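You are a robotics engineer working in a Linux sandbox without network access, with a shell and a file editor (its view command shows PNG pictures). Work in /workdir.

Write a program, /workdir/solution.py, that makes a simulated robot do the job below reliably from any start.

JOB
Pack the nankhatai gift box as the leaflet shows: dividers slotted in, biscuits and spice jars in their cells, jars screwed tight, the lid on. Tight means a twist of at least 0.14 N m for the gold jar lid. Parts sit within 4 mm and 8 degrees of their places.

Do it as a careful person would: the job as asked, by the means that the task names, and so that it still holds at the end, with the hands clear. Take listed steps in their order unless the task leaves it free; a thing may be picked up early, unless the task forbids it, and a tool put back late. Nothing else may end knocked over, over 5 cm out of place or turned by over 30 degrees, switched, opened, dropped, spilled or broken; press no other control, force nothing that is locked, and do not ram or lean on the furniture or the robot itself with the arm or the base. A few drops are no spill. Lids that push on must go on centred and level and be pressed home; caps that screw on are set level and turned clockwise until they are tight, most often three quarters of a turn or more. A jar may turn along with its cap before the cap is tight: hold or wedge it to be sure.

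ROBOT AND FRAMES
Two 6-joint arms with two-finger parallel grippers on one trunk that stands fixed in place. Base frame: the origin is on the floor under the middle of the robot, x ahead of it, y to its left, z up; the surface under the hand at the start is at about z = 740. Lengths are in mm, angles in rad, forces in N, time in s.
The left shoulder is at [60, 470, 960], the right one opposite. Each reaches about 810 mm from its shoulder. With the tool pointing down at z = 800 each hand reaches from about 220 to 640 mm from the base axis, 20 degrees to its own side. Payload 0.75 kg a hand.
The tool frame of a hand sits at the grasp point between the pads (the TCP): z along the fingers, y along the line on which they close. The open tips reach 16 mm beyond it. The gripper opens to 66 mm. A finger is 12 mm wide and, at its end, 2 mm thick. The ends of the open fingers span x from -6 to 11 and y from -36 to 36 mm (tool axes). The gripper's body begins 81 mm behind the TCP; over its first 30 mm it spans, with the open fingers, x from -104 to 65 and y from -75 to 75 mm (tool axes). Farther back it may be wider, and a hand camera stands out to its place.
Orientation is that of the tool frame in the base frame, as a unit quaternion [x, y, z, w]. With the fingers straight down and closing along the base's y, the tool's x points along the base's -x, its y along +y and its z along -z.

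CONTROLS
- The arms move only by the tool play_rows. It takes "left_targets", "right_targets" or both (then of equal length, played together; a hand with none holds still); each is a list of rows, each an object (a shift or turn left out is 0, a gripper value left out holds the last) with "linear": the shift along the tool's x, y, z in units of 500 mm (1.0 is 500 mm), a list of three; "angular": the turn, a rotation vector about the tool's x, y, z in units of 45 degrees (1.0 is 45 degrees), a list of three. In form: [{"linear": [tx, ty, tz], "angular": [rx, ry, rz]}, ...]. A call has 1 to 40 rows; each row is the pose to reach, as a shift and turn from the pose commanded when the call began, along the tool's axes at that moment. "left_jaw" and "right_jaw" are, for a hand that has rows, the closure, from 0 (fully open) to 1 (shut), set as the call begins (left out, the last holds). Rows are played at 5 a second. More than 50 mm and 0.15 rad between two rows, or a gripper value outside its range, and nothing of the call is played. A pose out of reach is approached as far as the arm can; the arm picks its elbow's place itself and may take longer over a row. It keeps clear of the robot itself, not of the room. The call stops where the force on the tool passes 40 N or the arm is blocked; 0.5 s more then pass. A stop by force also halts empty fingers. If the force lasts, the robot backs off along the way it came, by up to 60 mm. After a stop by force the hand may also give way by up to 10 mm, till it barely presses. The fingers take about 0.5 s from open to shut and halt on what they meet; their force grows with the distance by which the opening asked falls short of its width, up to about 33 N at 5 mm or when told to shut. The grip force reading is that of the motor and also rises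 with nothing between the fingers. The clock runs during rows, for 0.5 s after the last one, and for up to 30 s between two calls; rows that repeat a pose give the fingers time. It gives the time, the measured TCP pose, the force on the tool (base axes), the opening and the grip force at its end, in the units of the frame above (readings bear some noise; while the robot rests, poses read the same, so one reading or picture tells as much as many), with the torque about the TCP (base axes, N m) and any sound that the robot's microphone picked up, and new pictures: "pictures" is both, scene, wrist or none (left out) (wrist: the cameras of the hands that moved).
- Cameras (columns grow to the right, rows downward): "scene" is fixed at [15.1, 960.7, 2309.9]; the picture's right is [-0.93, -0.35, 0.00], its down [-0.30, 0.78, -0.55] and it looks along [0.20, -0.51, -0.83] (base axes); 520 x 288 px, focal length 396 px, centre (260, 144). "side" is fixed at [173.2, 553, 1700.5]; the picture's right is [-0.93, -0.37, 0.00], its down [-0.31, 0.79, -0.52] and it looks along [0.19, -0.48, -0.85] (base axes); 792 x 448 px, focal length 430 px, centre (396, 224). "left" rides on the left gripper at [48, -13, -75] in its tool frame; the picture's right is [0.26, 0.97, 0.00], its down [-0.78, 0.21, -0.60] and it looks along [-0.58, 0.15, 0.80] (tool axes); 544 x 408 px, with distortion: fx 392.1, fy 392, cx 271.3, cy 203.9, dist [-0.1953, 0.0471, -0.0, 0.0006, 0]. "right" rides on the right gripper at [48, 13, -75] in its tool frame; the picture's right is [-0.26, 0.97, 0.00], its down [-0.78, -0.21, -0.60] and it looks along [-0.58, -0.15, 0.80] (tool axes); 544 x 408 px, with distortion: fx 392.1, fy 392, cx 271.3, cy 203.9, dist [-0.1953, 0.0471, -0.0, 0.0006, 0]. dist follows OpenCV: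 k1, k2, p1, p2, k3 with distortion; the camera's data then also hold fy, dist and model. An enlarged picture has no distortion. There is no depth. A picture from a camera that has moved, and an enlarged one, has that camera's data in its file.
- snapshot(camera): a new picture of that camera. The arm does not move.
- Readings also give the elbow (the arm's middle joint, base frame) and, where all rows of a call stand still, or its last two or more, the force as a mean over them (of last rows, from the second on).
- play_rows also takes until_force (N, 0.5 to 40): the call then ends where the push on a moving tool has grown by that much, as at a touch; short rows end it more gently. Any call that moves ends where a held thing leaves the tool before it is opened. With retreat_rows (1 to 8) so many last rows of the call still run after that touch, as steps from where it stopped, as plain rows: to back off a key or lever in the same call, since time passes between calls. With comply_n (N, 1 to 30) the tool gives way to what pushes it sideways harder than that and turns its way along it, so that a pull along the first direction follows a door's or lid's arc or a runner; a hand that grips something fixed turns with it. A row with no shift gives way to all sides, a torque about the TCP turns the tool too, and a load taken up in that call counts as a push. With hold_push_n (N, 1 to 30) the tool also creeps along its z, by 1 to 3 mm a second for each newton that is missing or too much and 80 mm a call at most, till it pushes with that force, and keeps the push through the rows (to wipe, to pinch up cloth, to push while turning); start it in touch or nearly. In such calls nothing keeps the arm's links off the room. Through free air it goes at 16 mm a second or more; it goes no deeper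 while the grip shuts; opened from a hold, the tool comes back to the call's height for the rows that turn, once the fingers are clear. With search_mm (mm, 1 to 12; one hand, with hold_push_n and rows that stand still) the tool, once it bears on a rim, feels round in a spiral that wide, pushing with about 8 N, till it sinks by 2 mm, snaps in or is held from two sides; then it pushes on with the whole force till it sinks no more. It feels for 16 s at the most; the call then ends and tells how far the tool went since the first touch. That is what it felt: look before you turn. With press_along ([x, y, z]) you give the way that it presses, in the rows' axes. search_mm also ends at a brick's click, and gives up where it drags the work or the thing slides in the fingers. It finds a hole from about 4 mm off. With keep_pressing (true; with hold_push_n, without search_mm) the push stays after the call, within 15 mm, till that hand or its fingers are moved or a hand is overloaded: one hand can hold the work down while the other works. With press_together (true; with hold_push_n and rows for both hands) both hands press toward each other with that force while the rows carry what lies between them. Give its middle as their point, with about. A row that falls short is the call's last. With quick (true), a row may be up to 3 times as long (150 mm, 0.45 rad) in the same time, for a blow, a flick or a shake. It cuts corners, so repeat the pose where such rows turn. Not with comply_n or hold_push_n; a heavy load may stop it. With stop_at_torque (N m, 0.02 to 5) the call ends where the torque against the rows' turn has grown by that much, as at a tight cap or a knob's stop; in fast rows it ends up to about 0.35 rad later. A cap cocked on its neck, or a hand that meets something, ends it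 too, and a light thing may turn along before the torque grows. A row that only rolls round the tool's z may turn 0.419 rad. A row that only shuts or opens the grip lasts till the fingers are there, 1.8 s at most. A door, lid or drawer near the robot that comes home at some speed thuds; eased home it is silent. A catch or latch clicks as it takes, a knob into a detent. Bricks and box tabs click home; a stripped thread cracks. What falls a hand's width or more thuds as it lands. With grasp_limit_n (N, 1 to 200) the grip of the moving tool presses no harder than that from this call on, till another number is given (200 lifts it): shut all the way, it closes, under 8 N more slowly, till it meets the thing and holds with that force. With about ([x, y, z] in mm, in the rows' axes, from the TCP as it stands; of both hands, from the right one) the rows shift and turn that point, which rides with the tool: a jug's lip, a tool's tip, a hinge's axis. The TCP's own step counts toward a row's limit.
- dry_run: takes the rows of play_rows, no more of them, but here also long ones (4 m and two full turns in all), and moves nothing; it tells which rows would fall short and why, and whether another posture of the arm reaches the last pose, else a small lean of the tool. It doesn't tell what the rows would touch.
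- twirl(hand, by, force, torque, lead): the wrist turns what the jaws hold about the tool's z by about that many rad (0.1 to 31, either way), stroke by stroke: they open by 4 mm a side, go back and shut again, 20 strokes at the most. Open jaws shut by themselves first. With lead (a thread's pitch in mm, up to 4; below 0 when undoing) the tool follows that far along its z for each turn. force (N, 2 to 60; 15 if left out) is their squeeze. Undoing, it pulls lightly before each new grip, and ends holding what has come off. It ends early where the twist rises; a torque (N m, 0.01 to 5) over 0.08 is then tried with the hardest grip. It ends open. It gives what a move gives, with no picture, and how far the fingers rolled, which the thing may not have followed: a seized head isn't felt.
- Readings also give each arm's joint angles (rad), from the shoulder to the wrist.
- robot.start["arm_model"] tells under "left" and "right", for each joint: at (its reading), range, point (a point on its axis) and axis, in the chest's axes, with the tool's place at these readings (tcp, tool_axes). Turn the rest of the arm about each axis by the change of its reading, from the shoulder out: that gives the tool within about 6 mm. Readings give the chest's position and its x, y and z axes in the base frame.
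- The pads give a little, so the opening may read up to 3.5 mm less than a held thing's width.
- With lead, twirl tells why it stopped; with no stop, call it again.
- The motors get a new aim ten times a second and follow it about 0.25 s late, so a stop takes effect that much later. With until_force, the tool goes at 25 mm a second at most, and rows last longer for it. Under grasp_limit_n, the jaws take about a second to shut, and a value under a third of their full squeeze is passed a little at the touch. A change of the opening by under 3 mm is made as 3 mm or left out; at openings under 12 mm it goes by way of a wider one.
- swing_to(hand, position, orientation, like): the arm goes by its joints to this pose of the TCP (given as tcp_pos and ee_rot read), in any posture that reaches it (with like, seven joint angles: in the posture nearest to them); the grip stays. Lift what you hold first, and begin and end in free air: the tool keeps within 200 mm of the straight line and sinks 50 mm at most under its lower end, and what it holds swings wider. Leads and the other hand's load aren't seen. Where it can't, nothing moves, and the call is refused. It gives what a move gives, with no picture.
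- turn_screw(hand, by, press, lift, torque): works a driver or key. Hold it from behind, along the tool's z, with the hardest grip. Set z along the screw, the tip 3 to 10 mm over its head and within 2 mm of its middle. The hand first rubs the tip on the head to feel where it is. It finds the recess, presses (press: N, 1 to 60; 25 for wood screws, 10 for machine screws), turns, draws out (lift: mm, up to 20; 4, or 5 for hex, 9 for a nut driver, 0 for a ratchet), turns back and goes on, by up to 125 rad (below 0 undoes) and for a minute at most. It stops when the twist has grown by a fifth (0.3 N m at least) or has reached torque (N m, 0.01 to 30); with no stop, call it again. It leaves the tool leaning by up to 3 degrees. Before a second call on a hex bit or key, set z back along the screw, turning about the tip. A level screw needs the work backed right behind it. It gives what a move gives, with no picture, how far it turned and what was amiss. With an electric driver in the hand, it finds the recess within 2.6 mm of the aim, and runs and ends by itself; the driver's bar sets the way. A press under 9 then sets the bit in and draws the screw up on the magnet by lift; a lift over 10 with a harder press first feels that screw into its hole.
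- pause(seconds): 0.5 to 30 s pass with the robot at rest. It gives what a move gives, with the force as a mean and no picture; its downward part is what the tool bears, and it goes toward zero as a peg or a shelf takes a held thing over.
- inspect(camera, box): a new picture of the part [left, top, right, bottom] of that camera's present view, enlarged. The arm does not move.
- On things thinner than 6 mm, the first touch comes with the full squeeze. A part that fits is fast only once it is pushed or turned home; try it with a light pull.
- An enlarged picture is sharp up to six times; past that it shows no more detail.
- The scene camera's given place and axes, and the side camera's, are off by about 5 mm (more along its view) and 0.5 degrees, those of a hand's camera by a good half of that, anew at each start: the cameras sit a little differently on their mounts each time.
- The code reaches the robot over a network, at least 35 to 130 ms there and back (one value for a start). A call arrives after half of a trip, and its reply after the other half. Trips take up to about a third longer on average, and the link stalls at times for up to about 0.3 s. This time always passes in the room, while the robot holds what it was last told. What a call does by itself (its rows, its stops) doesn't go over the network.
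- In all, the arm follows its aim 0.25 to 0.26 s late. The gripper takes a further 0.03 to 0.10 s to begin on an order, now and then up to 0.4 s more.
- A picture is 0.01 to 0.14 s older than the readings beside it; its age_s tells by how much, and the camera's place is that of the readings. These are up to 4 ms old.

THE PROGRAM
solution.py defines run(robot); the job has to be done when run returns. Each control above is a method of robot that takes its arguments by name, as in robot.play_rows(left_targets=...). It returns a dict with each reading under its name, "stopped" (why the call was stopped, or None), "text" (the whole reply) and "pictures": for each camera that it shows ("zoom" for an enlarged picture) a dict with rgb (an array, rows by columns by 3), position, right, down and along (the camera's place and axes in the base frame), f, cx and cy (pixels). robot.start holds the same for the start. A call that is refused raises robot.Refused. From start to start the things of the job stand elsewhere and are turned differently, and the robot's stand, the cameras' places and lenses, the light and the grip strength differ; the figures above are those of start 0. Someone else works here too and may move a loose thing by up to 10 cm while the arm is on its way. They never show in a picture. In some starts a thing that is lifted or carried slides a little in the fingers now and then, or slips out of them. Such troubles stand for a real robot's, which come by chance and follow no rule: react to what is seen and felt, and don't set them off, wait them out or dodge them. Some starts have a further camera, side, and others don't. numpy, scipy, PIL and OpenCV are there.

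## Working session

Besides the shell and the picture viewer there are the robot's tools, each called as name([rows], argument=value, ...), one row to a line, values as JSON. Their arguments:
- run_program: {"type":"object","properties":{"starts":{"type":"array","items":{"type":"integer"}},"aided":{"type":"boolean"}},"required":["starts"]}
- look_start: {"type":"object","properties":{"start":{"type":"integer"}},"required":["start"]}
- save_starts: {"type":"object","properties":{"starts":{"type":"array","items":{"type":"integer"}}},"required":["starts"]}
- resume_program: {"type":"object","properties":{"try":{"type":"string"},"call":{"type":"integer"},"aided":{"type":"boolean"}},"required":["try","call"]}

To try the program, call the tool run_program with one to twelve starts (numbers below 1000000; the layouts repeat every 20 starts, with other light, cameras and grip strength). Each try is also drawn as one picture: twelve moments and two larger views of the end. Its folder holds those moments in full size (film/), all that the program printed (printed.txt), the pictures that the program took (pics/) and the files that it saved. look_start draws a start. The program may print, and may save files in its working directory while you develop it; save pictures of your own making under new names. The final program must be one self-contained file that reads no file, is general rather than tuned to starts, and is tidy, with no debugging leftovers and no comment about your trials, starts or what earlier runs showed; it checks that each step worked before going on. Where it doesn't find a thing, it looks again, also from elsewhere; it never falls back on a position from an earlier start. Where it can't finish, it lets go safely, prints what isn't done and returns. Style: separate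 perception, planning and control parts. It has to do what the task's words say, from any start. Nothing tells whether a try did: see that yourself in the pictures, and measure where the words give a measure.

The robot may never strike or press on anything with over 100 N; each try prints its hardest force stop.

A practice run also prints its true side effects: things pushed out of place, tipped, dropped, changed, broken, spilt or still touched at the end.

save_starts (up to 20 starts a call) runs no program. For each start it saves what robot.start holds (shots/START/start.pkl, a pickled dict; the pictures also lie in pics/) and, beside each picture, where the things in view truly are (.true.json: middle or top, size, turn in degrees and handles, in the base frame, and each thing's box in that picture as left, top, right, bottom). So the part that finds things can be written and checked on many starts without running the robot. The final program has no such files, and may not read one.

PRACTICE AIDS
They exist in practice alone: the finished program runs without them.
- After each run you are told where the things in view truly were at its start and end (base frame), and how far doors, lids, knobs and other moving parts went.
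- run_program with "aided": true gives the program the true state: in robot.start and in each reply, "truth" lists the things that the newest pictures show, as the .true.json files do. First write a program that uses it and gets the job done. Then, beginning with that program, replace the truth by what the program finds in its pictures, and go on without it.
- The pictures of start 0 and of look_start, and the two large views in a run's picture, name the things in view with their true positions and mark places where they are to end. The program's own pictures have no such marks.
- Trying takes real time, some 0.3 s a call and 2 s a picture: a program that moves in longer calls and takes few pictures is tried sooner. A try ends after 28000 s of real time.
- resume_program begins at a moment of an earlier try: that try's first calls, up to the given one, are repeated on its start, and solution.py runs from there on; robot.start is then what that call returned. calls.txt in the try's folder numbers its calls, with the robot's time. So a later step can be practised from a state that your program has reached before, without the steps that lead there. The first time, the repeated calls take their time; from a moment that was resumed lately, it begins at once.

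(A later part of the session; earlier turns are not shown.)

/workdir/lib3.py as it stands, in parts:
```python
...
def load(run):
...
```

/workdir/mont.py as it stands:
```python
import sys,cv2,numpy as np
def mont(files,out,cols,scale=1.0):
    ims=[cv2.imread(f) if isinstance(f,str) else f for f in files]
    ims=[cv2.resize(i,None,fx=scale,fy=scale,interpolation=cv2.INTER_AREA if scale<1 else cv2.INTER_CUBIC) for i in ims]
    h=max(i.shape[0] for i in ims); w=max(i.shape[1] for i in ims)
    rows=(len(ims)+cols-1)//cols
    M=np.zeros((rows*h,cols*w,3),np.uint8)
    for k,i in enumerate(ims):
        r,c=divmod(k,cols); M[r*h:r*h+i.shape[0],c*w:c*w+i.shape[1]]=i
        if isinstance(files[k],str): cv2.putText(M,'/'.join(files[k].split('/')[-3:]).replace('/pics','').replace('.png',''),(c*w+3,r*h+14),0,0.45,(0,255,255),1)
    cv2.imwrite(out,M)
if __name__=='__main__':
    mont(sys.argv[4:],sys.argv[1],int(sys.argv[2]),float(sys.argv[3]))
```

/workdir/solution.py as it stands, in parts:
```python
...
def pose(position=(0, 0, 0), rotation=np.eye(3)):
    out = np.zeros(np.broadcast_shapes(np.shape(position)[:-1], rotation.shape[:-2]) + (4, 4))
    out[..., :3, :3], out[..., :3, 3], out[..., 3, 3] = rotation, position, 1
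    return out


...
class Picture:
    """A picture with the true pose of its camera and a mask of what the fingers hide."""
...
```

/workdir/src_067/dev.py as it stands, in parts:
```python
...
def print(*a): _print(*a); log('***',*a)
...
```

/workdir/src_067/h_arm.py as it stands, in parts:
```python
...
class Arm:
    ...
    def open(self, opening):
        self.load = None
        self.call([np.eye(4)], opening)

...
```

View /workdir/v/o.png

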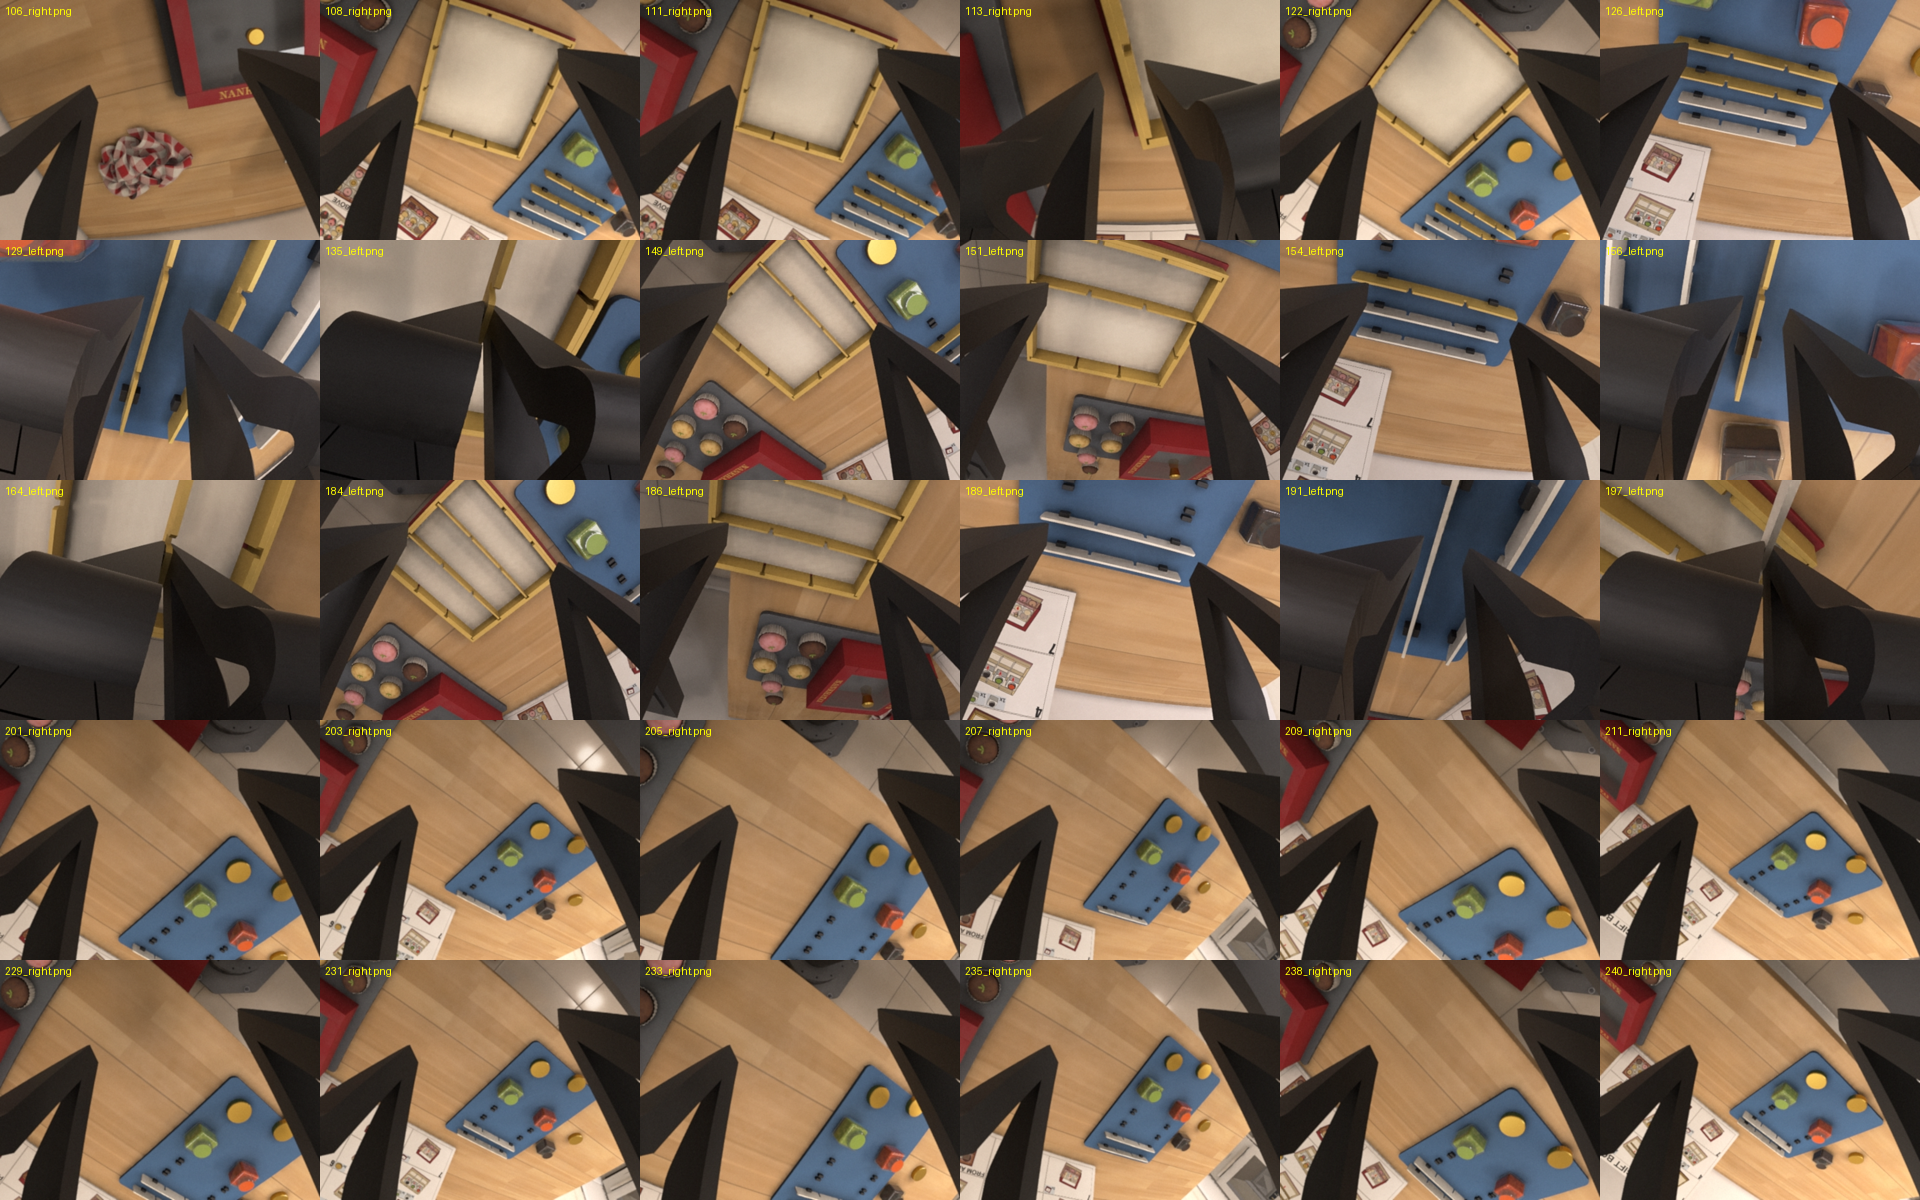

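```bash
cd /workdir; python3 - <<'EOF'
import glob,json
from PIL import Image, ImageDraw
im=Image.new('RGB',(544*3,408*2))
for i,n in enumerate((122,151,164,184,186,197)):
    f=glob.glob(f'runs/068_start477/pics/{n}_*.png')[0]
    p=Image.open(f).convert('RGB'); ImageDraw.Draw(p).text((5,5),f.split('/')[-1],fill=(255,255,0)); im.paste(p,(544*(i%3),408*(i//3)))
    j=json.load(open(f[:-3]+'json')); print(n,j.get('position'),j.get('along'))
im.save('v/o.png')
EOF
sed -n 158,196p runs/068_start477/calls.txt | tr '\n' ';'; ls runs/068_start477/film; grep -n "def beyond_table" -A 8 src/*.py; grep -n "def find_surroundings" -A 40 src/d_find.py
```

```text
122 [290.9, -90.0, 1082.2] [0.3636, 0.2239, -0.9043]
151 [355.9, 126.0, 985.2] [0.1231, -0.6759, -0.7267]
164 [358.8, -53.1, 893.1] [-0.3821, -0.1046, -0.9182]
184 [284.7, 53.8, 1076.2] [0.3779, -0.3201, -0.8688]
186 [352.0, 69.3, 986.4] [0.1284, -0.6837, -0.7184]
197 [337.2, 70.5, 878.1] [0.1305, -0.745, -0.6542]
158 320.2 s snapshot;159 326.1 s play_rows;160 326.2 s snapshot;161 327.4 s play_rows;162 328.9 s play_rows;163 329.9 s play_rows;164 331.5 s play_rows;165 335.7 s play_rows;166 335.8 s snapshot;167 340.8 s play_rows;168 344.4 s play_rows;169 344.5 s snapshot;170 346.1 s play_rows;171 346.2 s snapshot;172 350.1 s play_rows;173 350.1 s snapshot;174 351.7 s play_rows;175 351.8 s snapshot;176 356.4 s play_rows;177 356.5 s snapshot;178 358.0 s play_rows;179 358.1 s snapshot;180 361.2 s play_rows;181 365.4 s play_rows;182 370.0 s play_rows;183 371.6 s play_rows;184 372.6 s play_rows;185 373.7 s play_rows;186 375.1 s play_rows;187 379.4 s play_rows;188 380.5 s play_rows;189 381.5 s play_rows;190 383.1 s play_rows;191 384.1 s play_rows;192 384.9 s play_rows;193 389.4 s play_rows;194 393.0 s play_rows;195 393.1 s snapshot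;196 394.6 s play_rows;00_0s.png
01_43s.png
02_95s.png
03_136s.png
04_267s.png
05_380s.png
06_594s.png
07_821s.png
08_1038s.png
09_1213s.png
10_1495s.png
11_1694s.png
src/d_find.py:230:def beyond_table(edges, points):
src/d_find.py-231-    return (points[..., :2] @ edges[:, :2].T + edges[:, 2]).max(-1)
214:def find_surroundings(pictures, box):
215-    """The table's edges (as half planes), and blocks for the mats and the leaflet."""
216-    view = TopView(pictures, TABLE + 3)
217-    wood = np.vstack(view.patches(TABLE_TOP.likeness(view.tones) > 0.3, 6000) + [box_blocks(box)[0].faces(300)])
218-    edges = ConvexHull(wood[:, :2]).equations
219-    beyond, free = beyond_table(edges, view.points), box_blocks(box)[0].aside(view.points) > 5
220-    blocks = []
221-    for colour, height, overhang in ((MATS[0], MAT, 30), (MATS[1], MAT, 0), (PAPER, 300, -10)):
222-        patches = view.patches(free & (beyond < overhang) & (colour.likeness(view.tones) > 0.3), 1500)
223-        if patches:
224-            near = [patch for patch in patches if norm(patch.mean(0) - patches[0].mean(0)) < 250]
225-            blocks.append(block_around(np.vstack(near), height))
226-            free &= blocks[-1].aside(view.points) > 15
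227-    return edges, blocks
228-
229-
230-def beyond_table(edges, points):
231-    return (points[..., :2] @ edges[:, :2].T + edges[:, 2]).max(-1)
```

View /workdir/v/o.png

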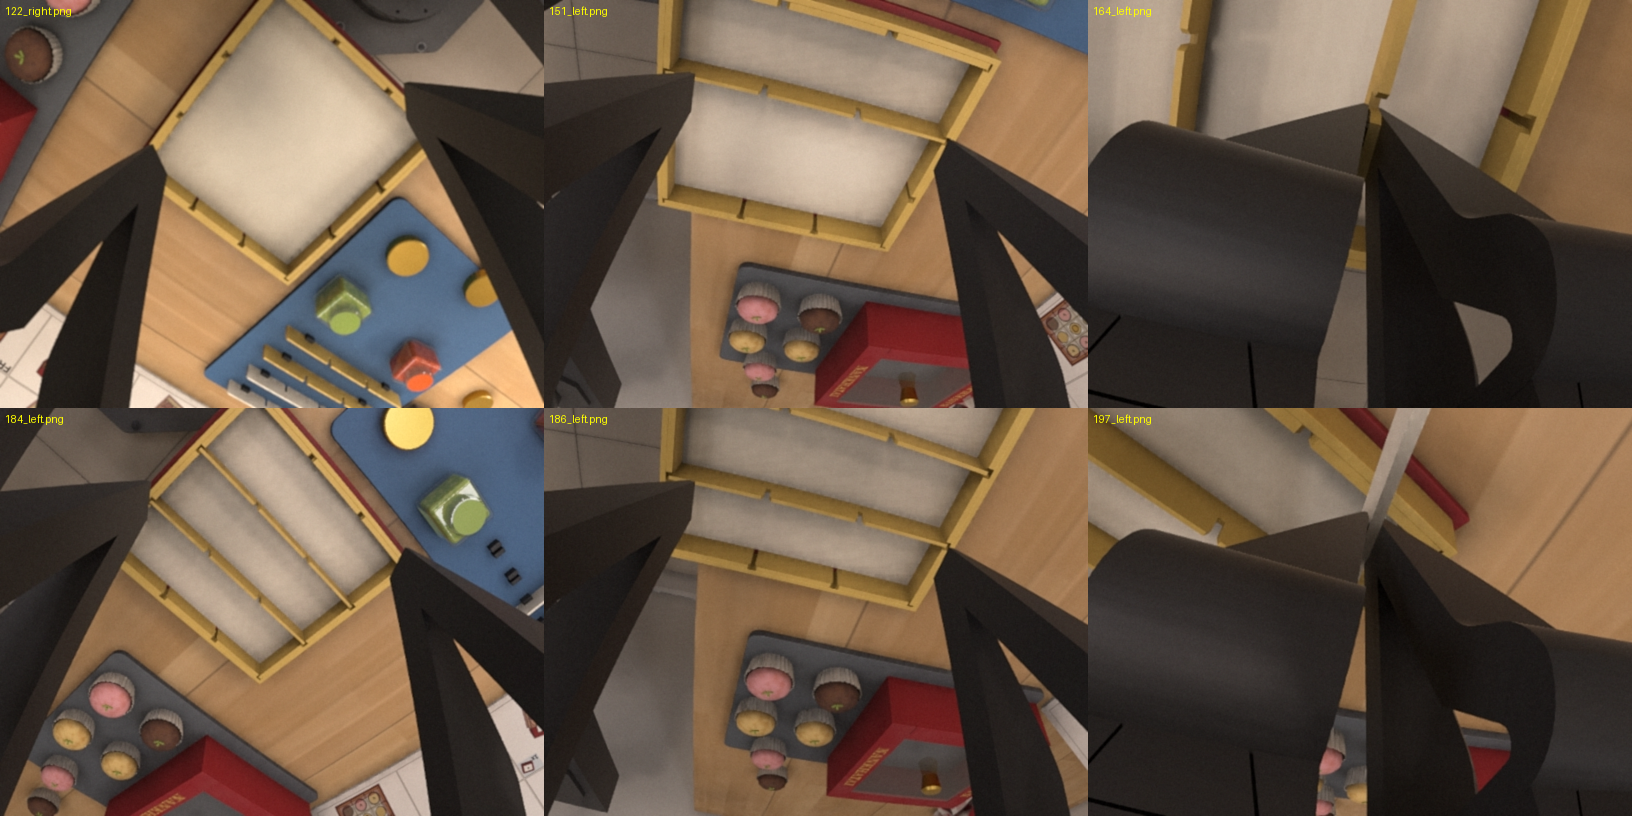

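```bash
cd /workdir && cmp solution.py final_067.py && cmp solution.py runs/068_start477/solution.py && echo same && cat > t102.py <<'EOF'
from lib4 import *
import json
from PIL import Image, ImageDraw
def pic(n):
    f=glob.glob(f'runs/068_start477/pics/{n}_*.png')[0]; j=json.load(open(f[:-3]+'json')); j['rgb']=np.array(Image.open(f).convert('RGB'))
    cam=pose(np.array(j['position']),np.array([j['right'],j['down'],j['along']]).T); return Picture(j,cam,np.zeros(3,np.float32))
def onplane(p,uv,z):
    K=np.array([[p.focal[0],0,p.centre[0]],[0,p.focal[1],p.centre[1]],[0,0,1]]); d=np.r_[cv2.undistortPoints(np.array([[uv]],float),K,np.array(p.dist,float))[0,0],1]
    d=p.camera[:3,:3]@d; o=p.camera[:3,3]; return o+d*(z-o[2])/d[2]
a,b=pic(186),pic(197)
print('far right rim corner 186',onplane(a,(370,199),767),'near right',onplane(a,(118,128),767),'edge',onplane(a,(154,200),740),onplane(a,(151,390),740))
print('rim corner 197',onplane(b,(368,145),767),'along wall',onplane(b,(205,0),767))
EOF
timeout 60 python3 t102.py; python3 - <<'EOF'
import glob
from PIL import Image, ImageDraw
key=lambda f:int(f.split('/')[-1].split('_')[0])
fs=[f for f in sorted(glob.glob('runs/068_start478/pics/*.png'),key=key) if key(f)>0][43:78]
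fs+=[sorted(glob.glob('runs/068_start473/pics/*.png'),key=key)[-14]]
im=Image.new('RGB',(320*6,240*6))
for i,f in enumerate(fs):
    p=Image.open(f).convert('RGB').resize((320,240)); ImageDraw.Draw(p).text((5,5),f[14:17]+' '+f.split('/')[-1],fill=(255,255,0)); im.paste(p,(320*(i%6),240*(i//6)))
im.save('v/o.png')
EOF
```

```text
same
far right rim corner 186 [ 466.9 -121.8  767. ] near right [276.9 -87.  767. ] edge [ 294.  -178.3  740. ] [ 263.  -670.9  740. ]
rim corner 197 [389.5 -16.9 767. ] along wall [326.1  27.  767. ]
```

View /workdir/v/o.png

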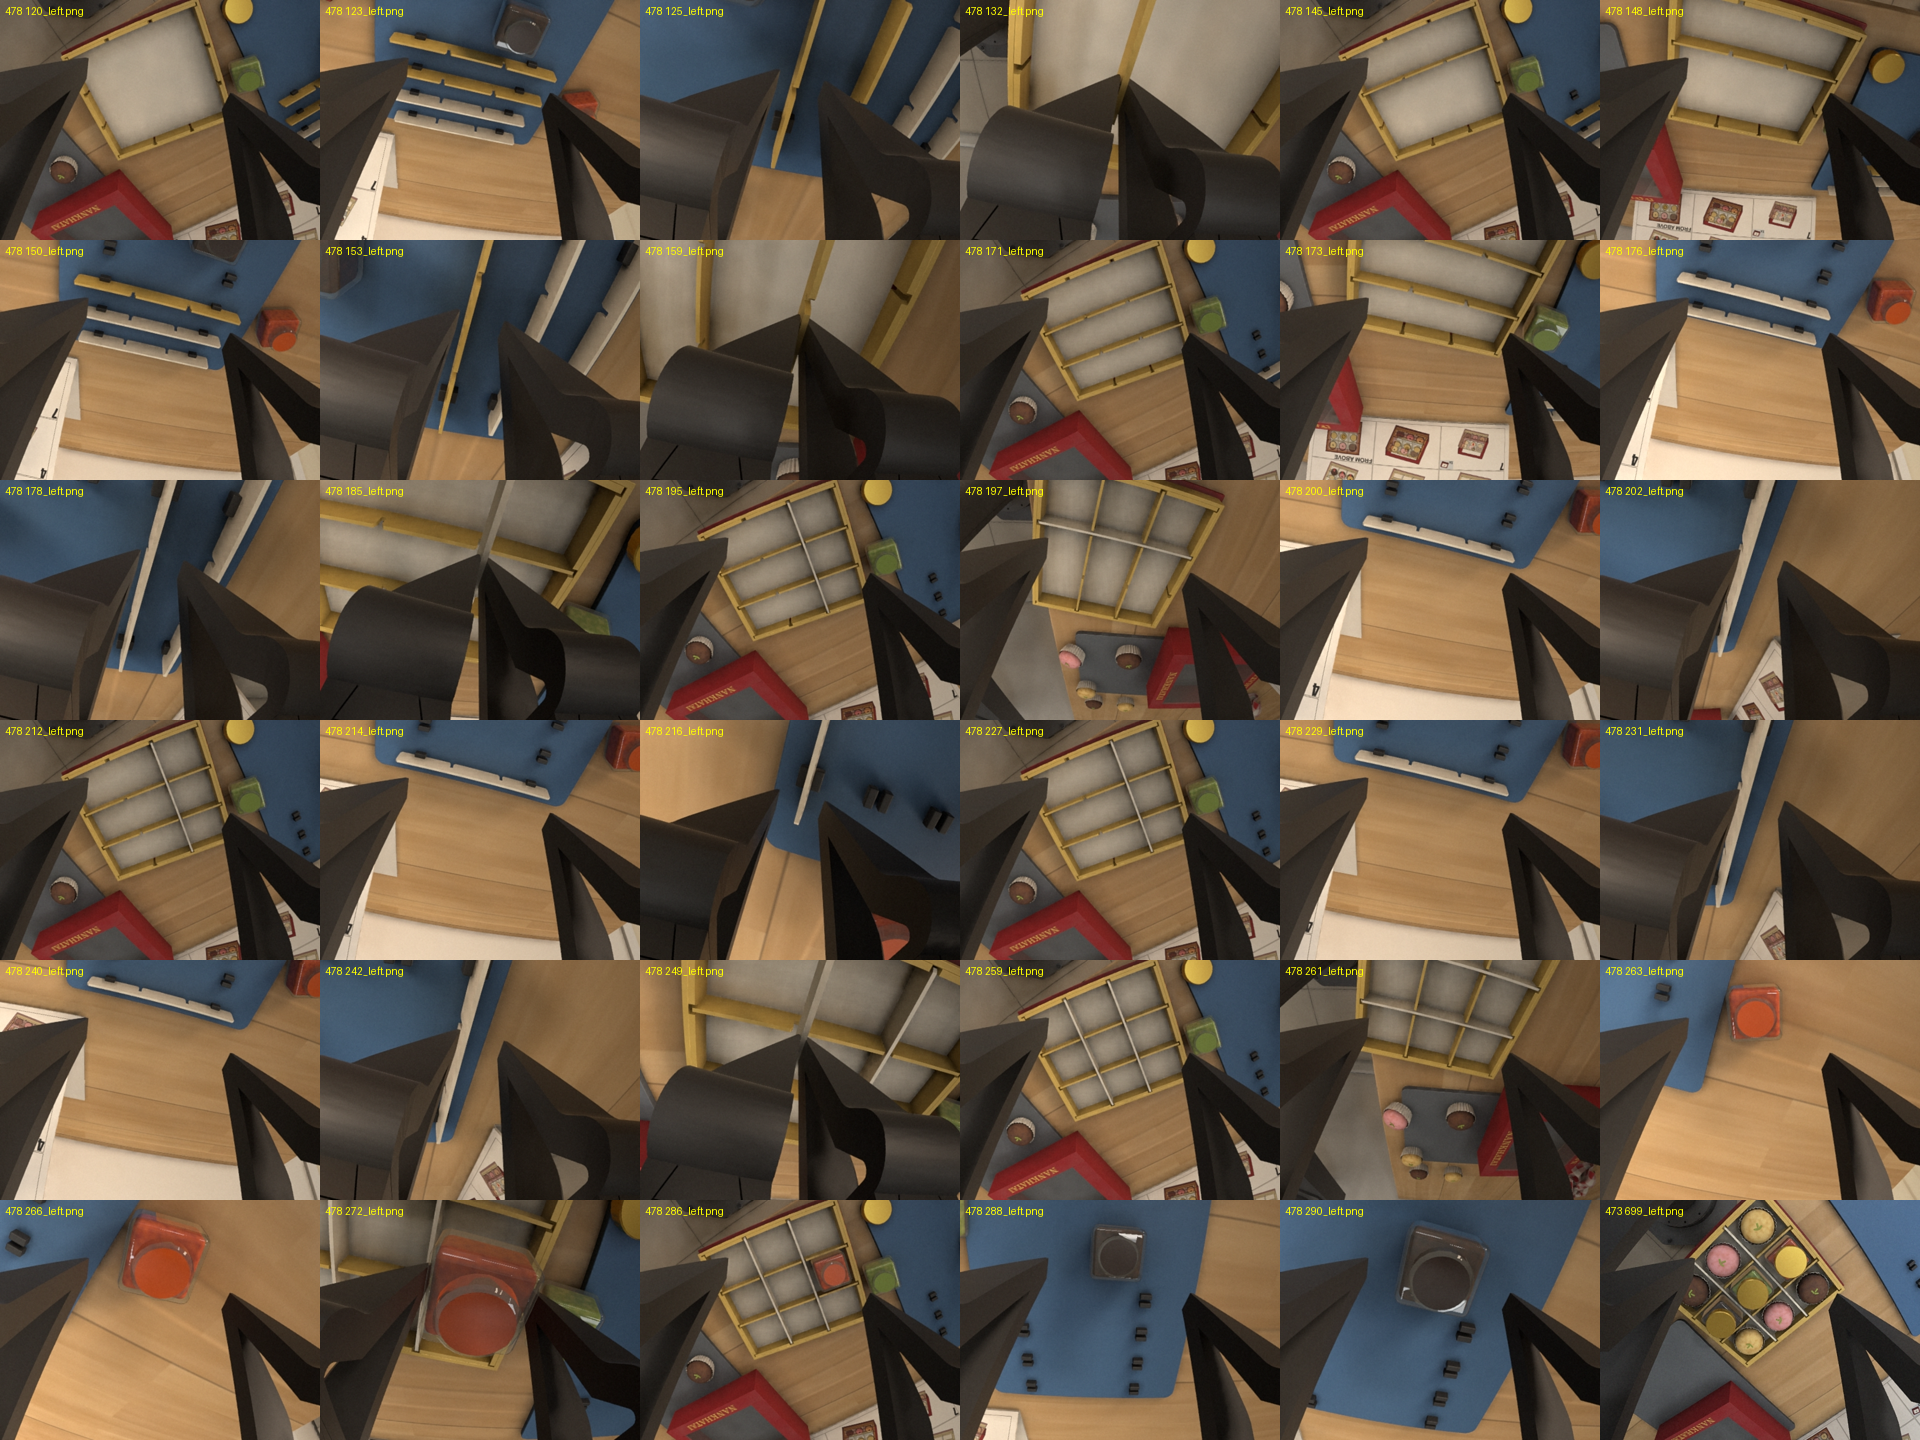

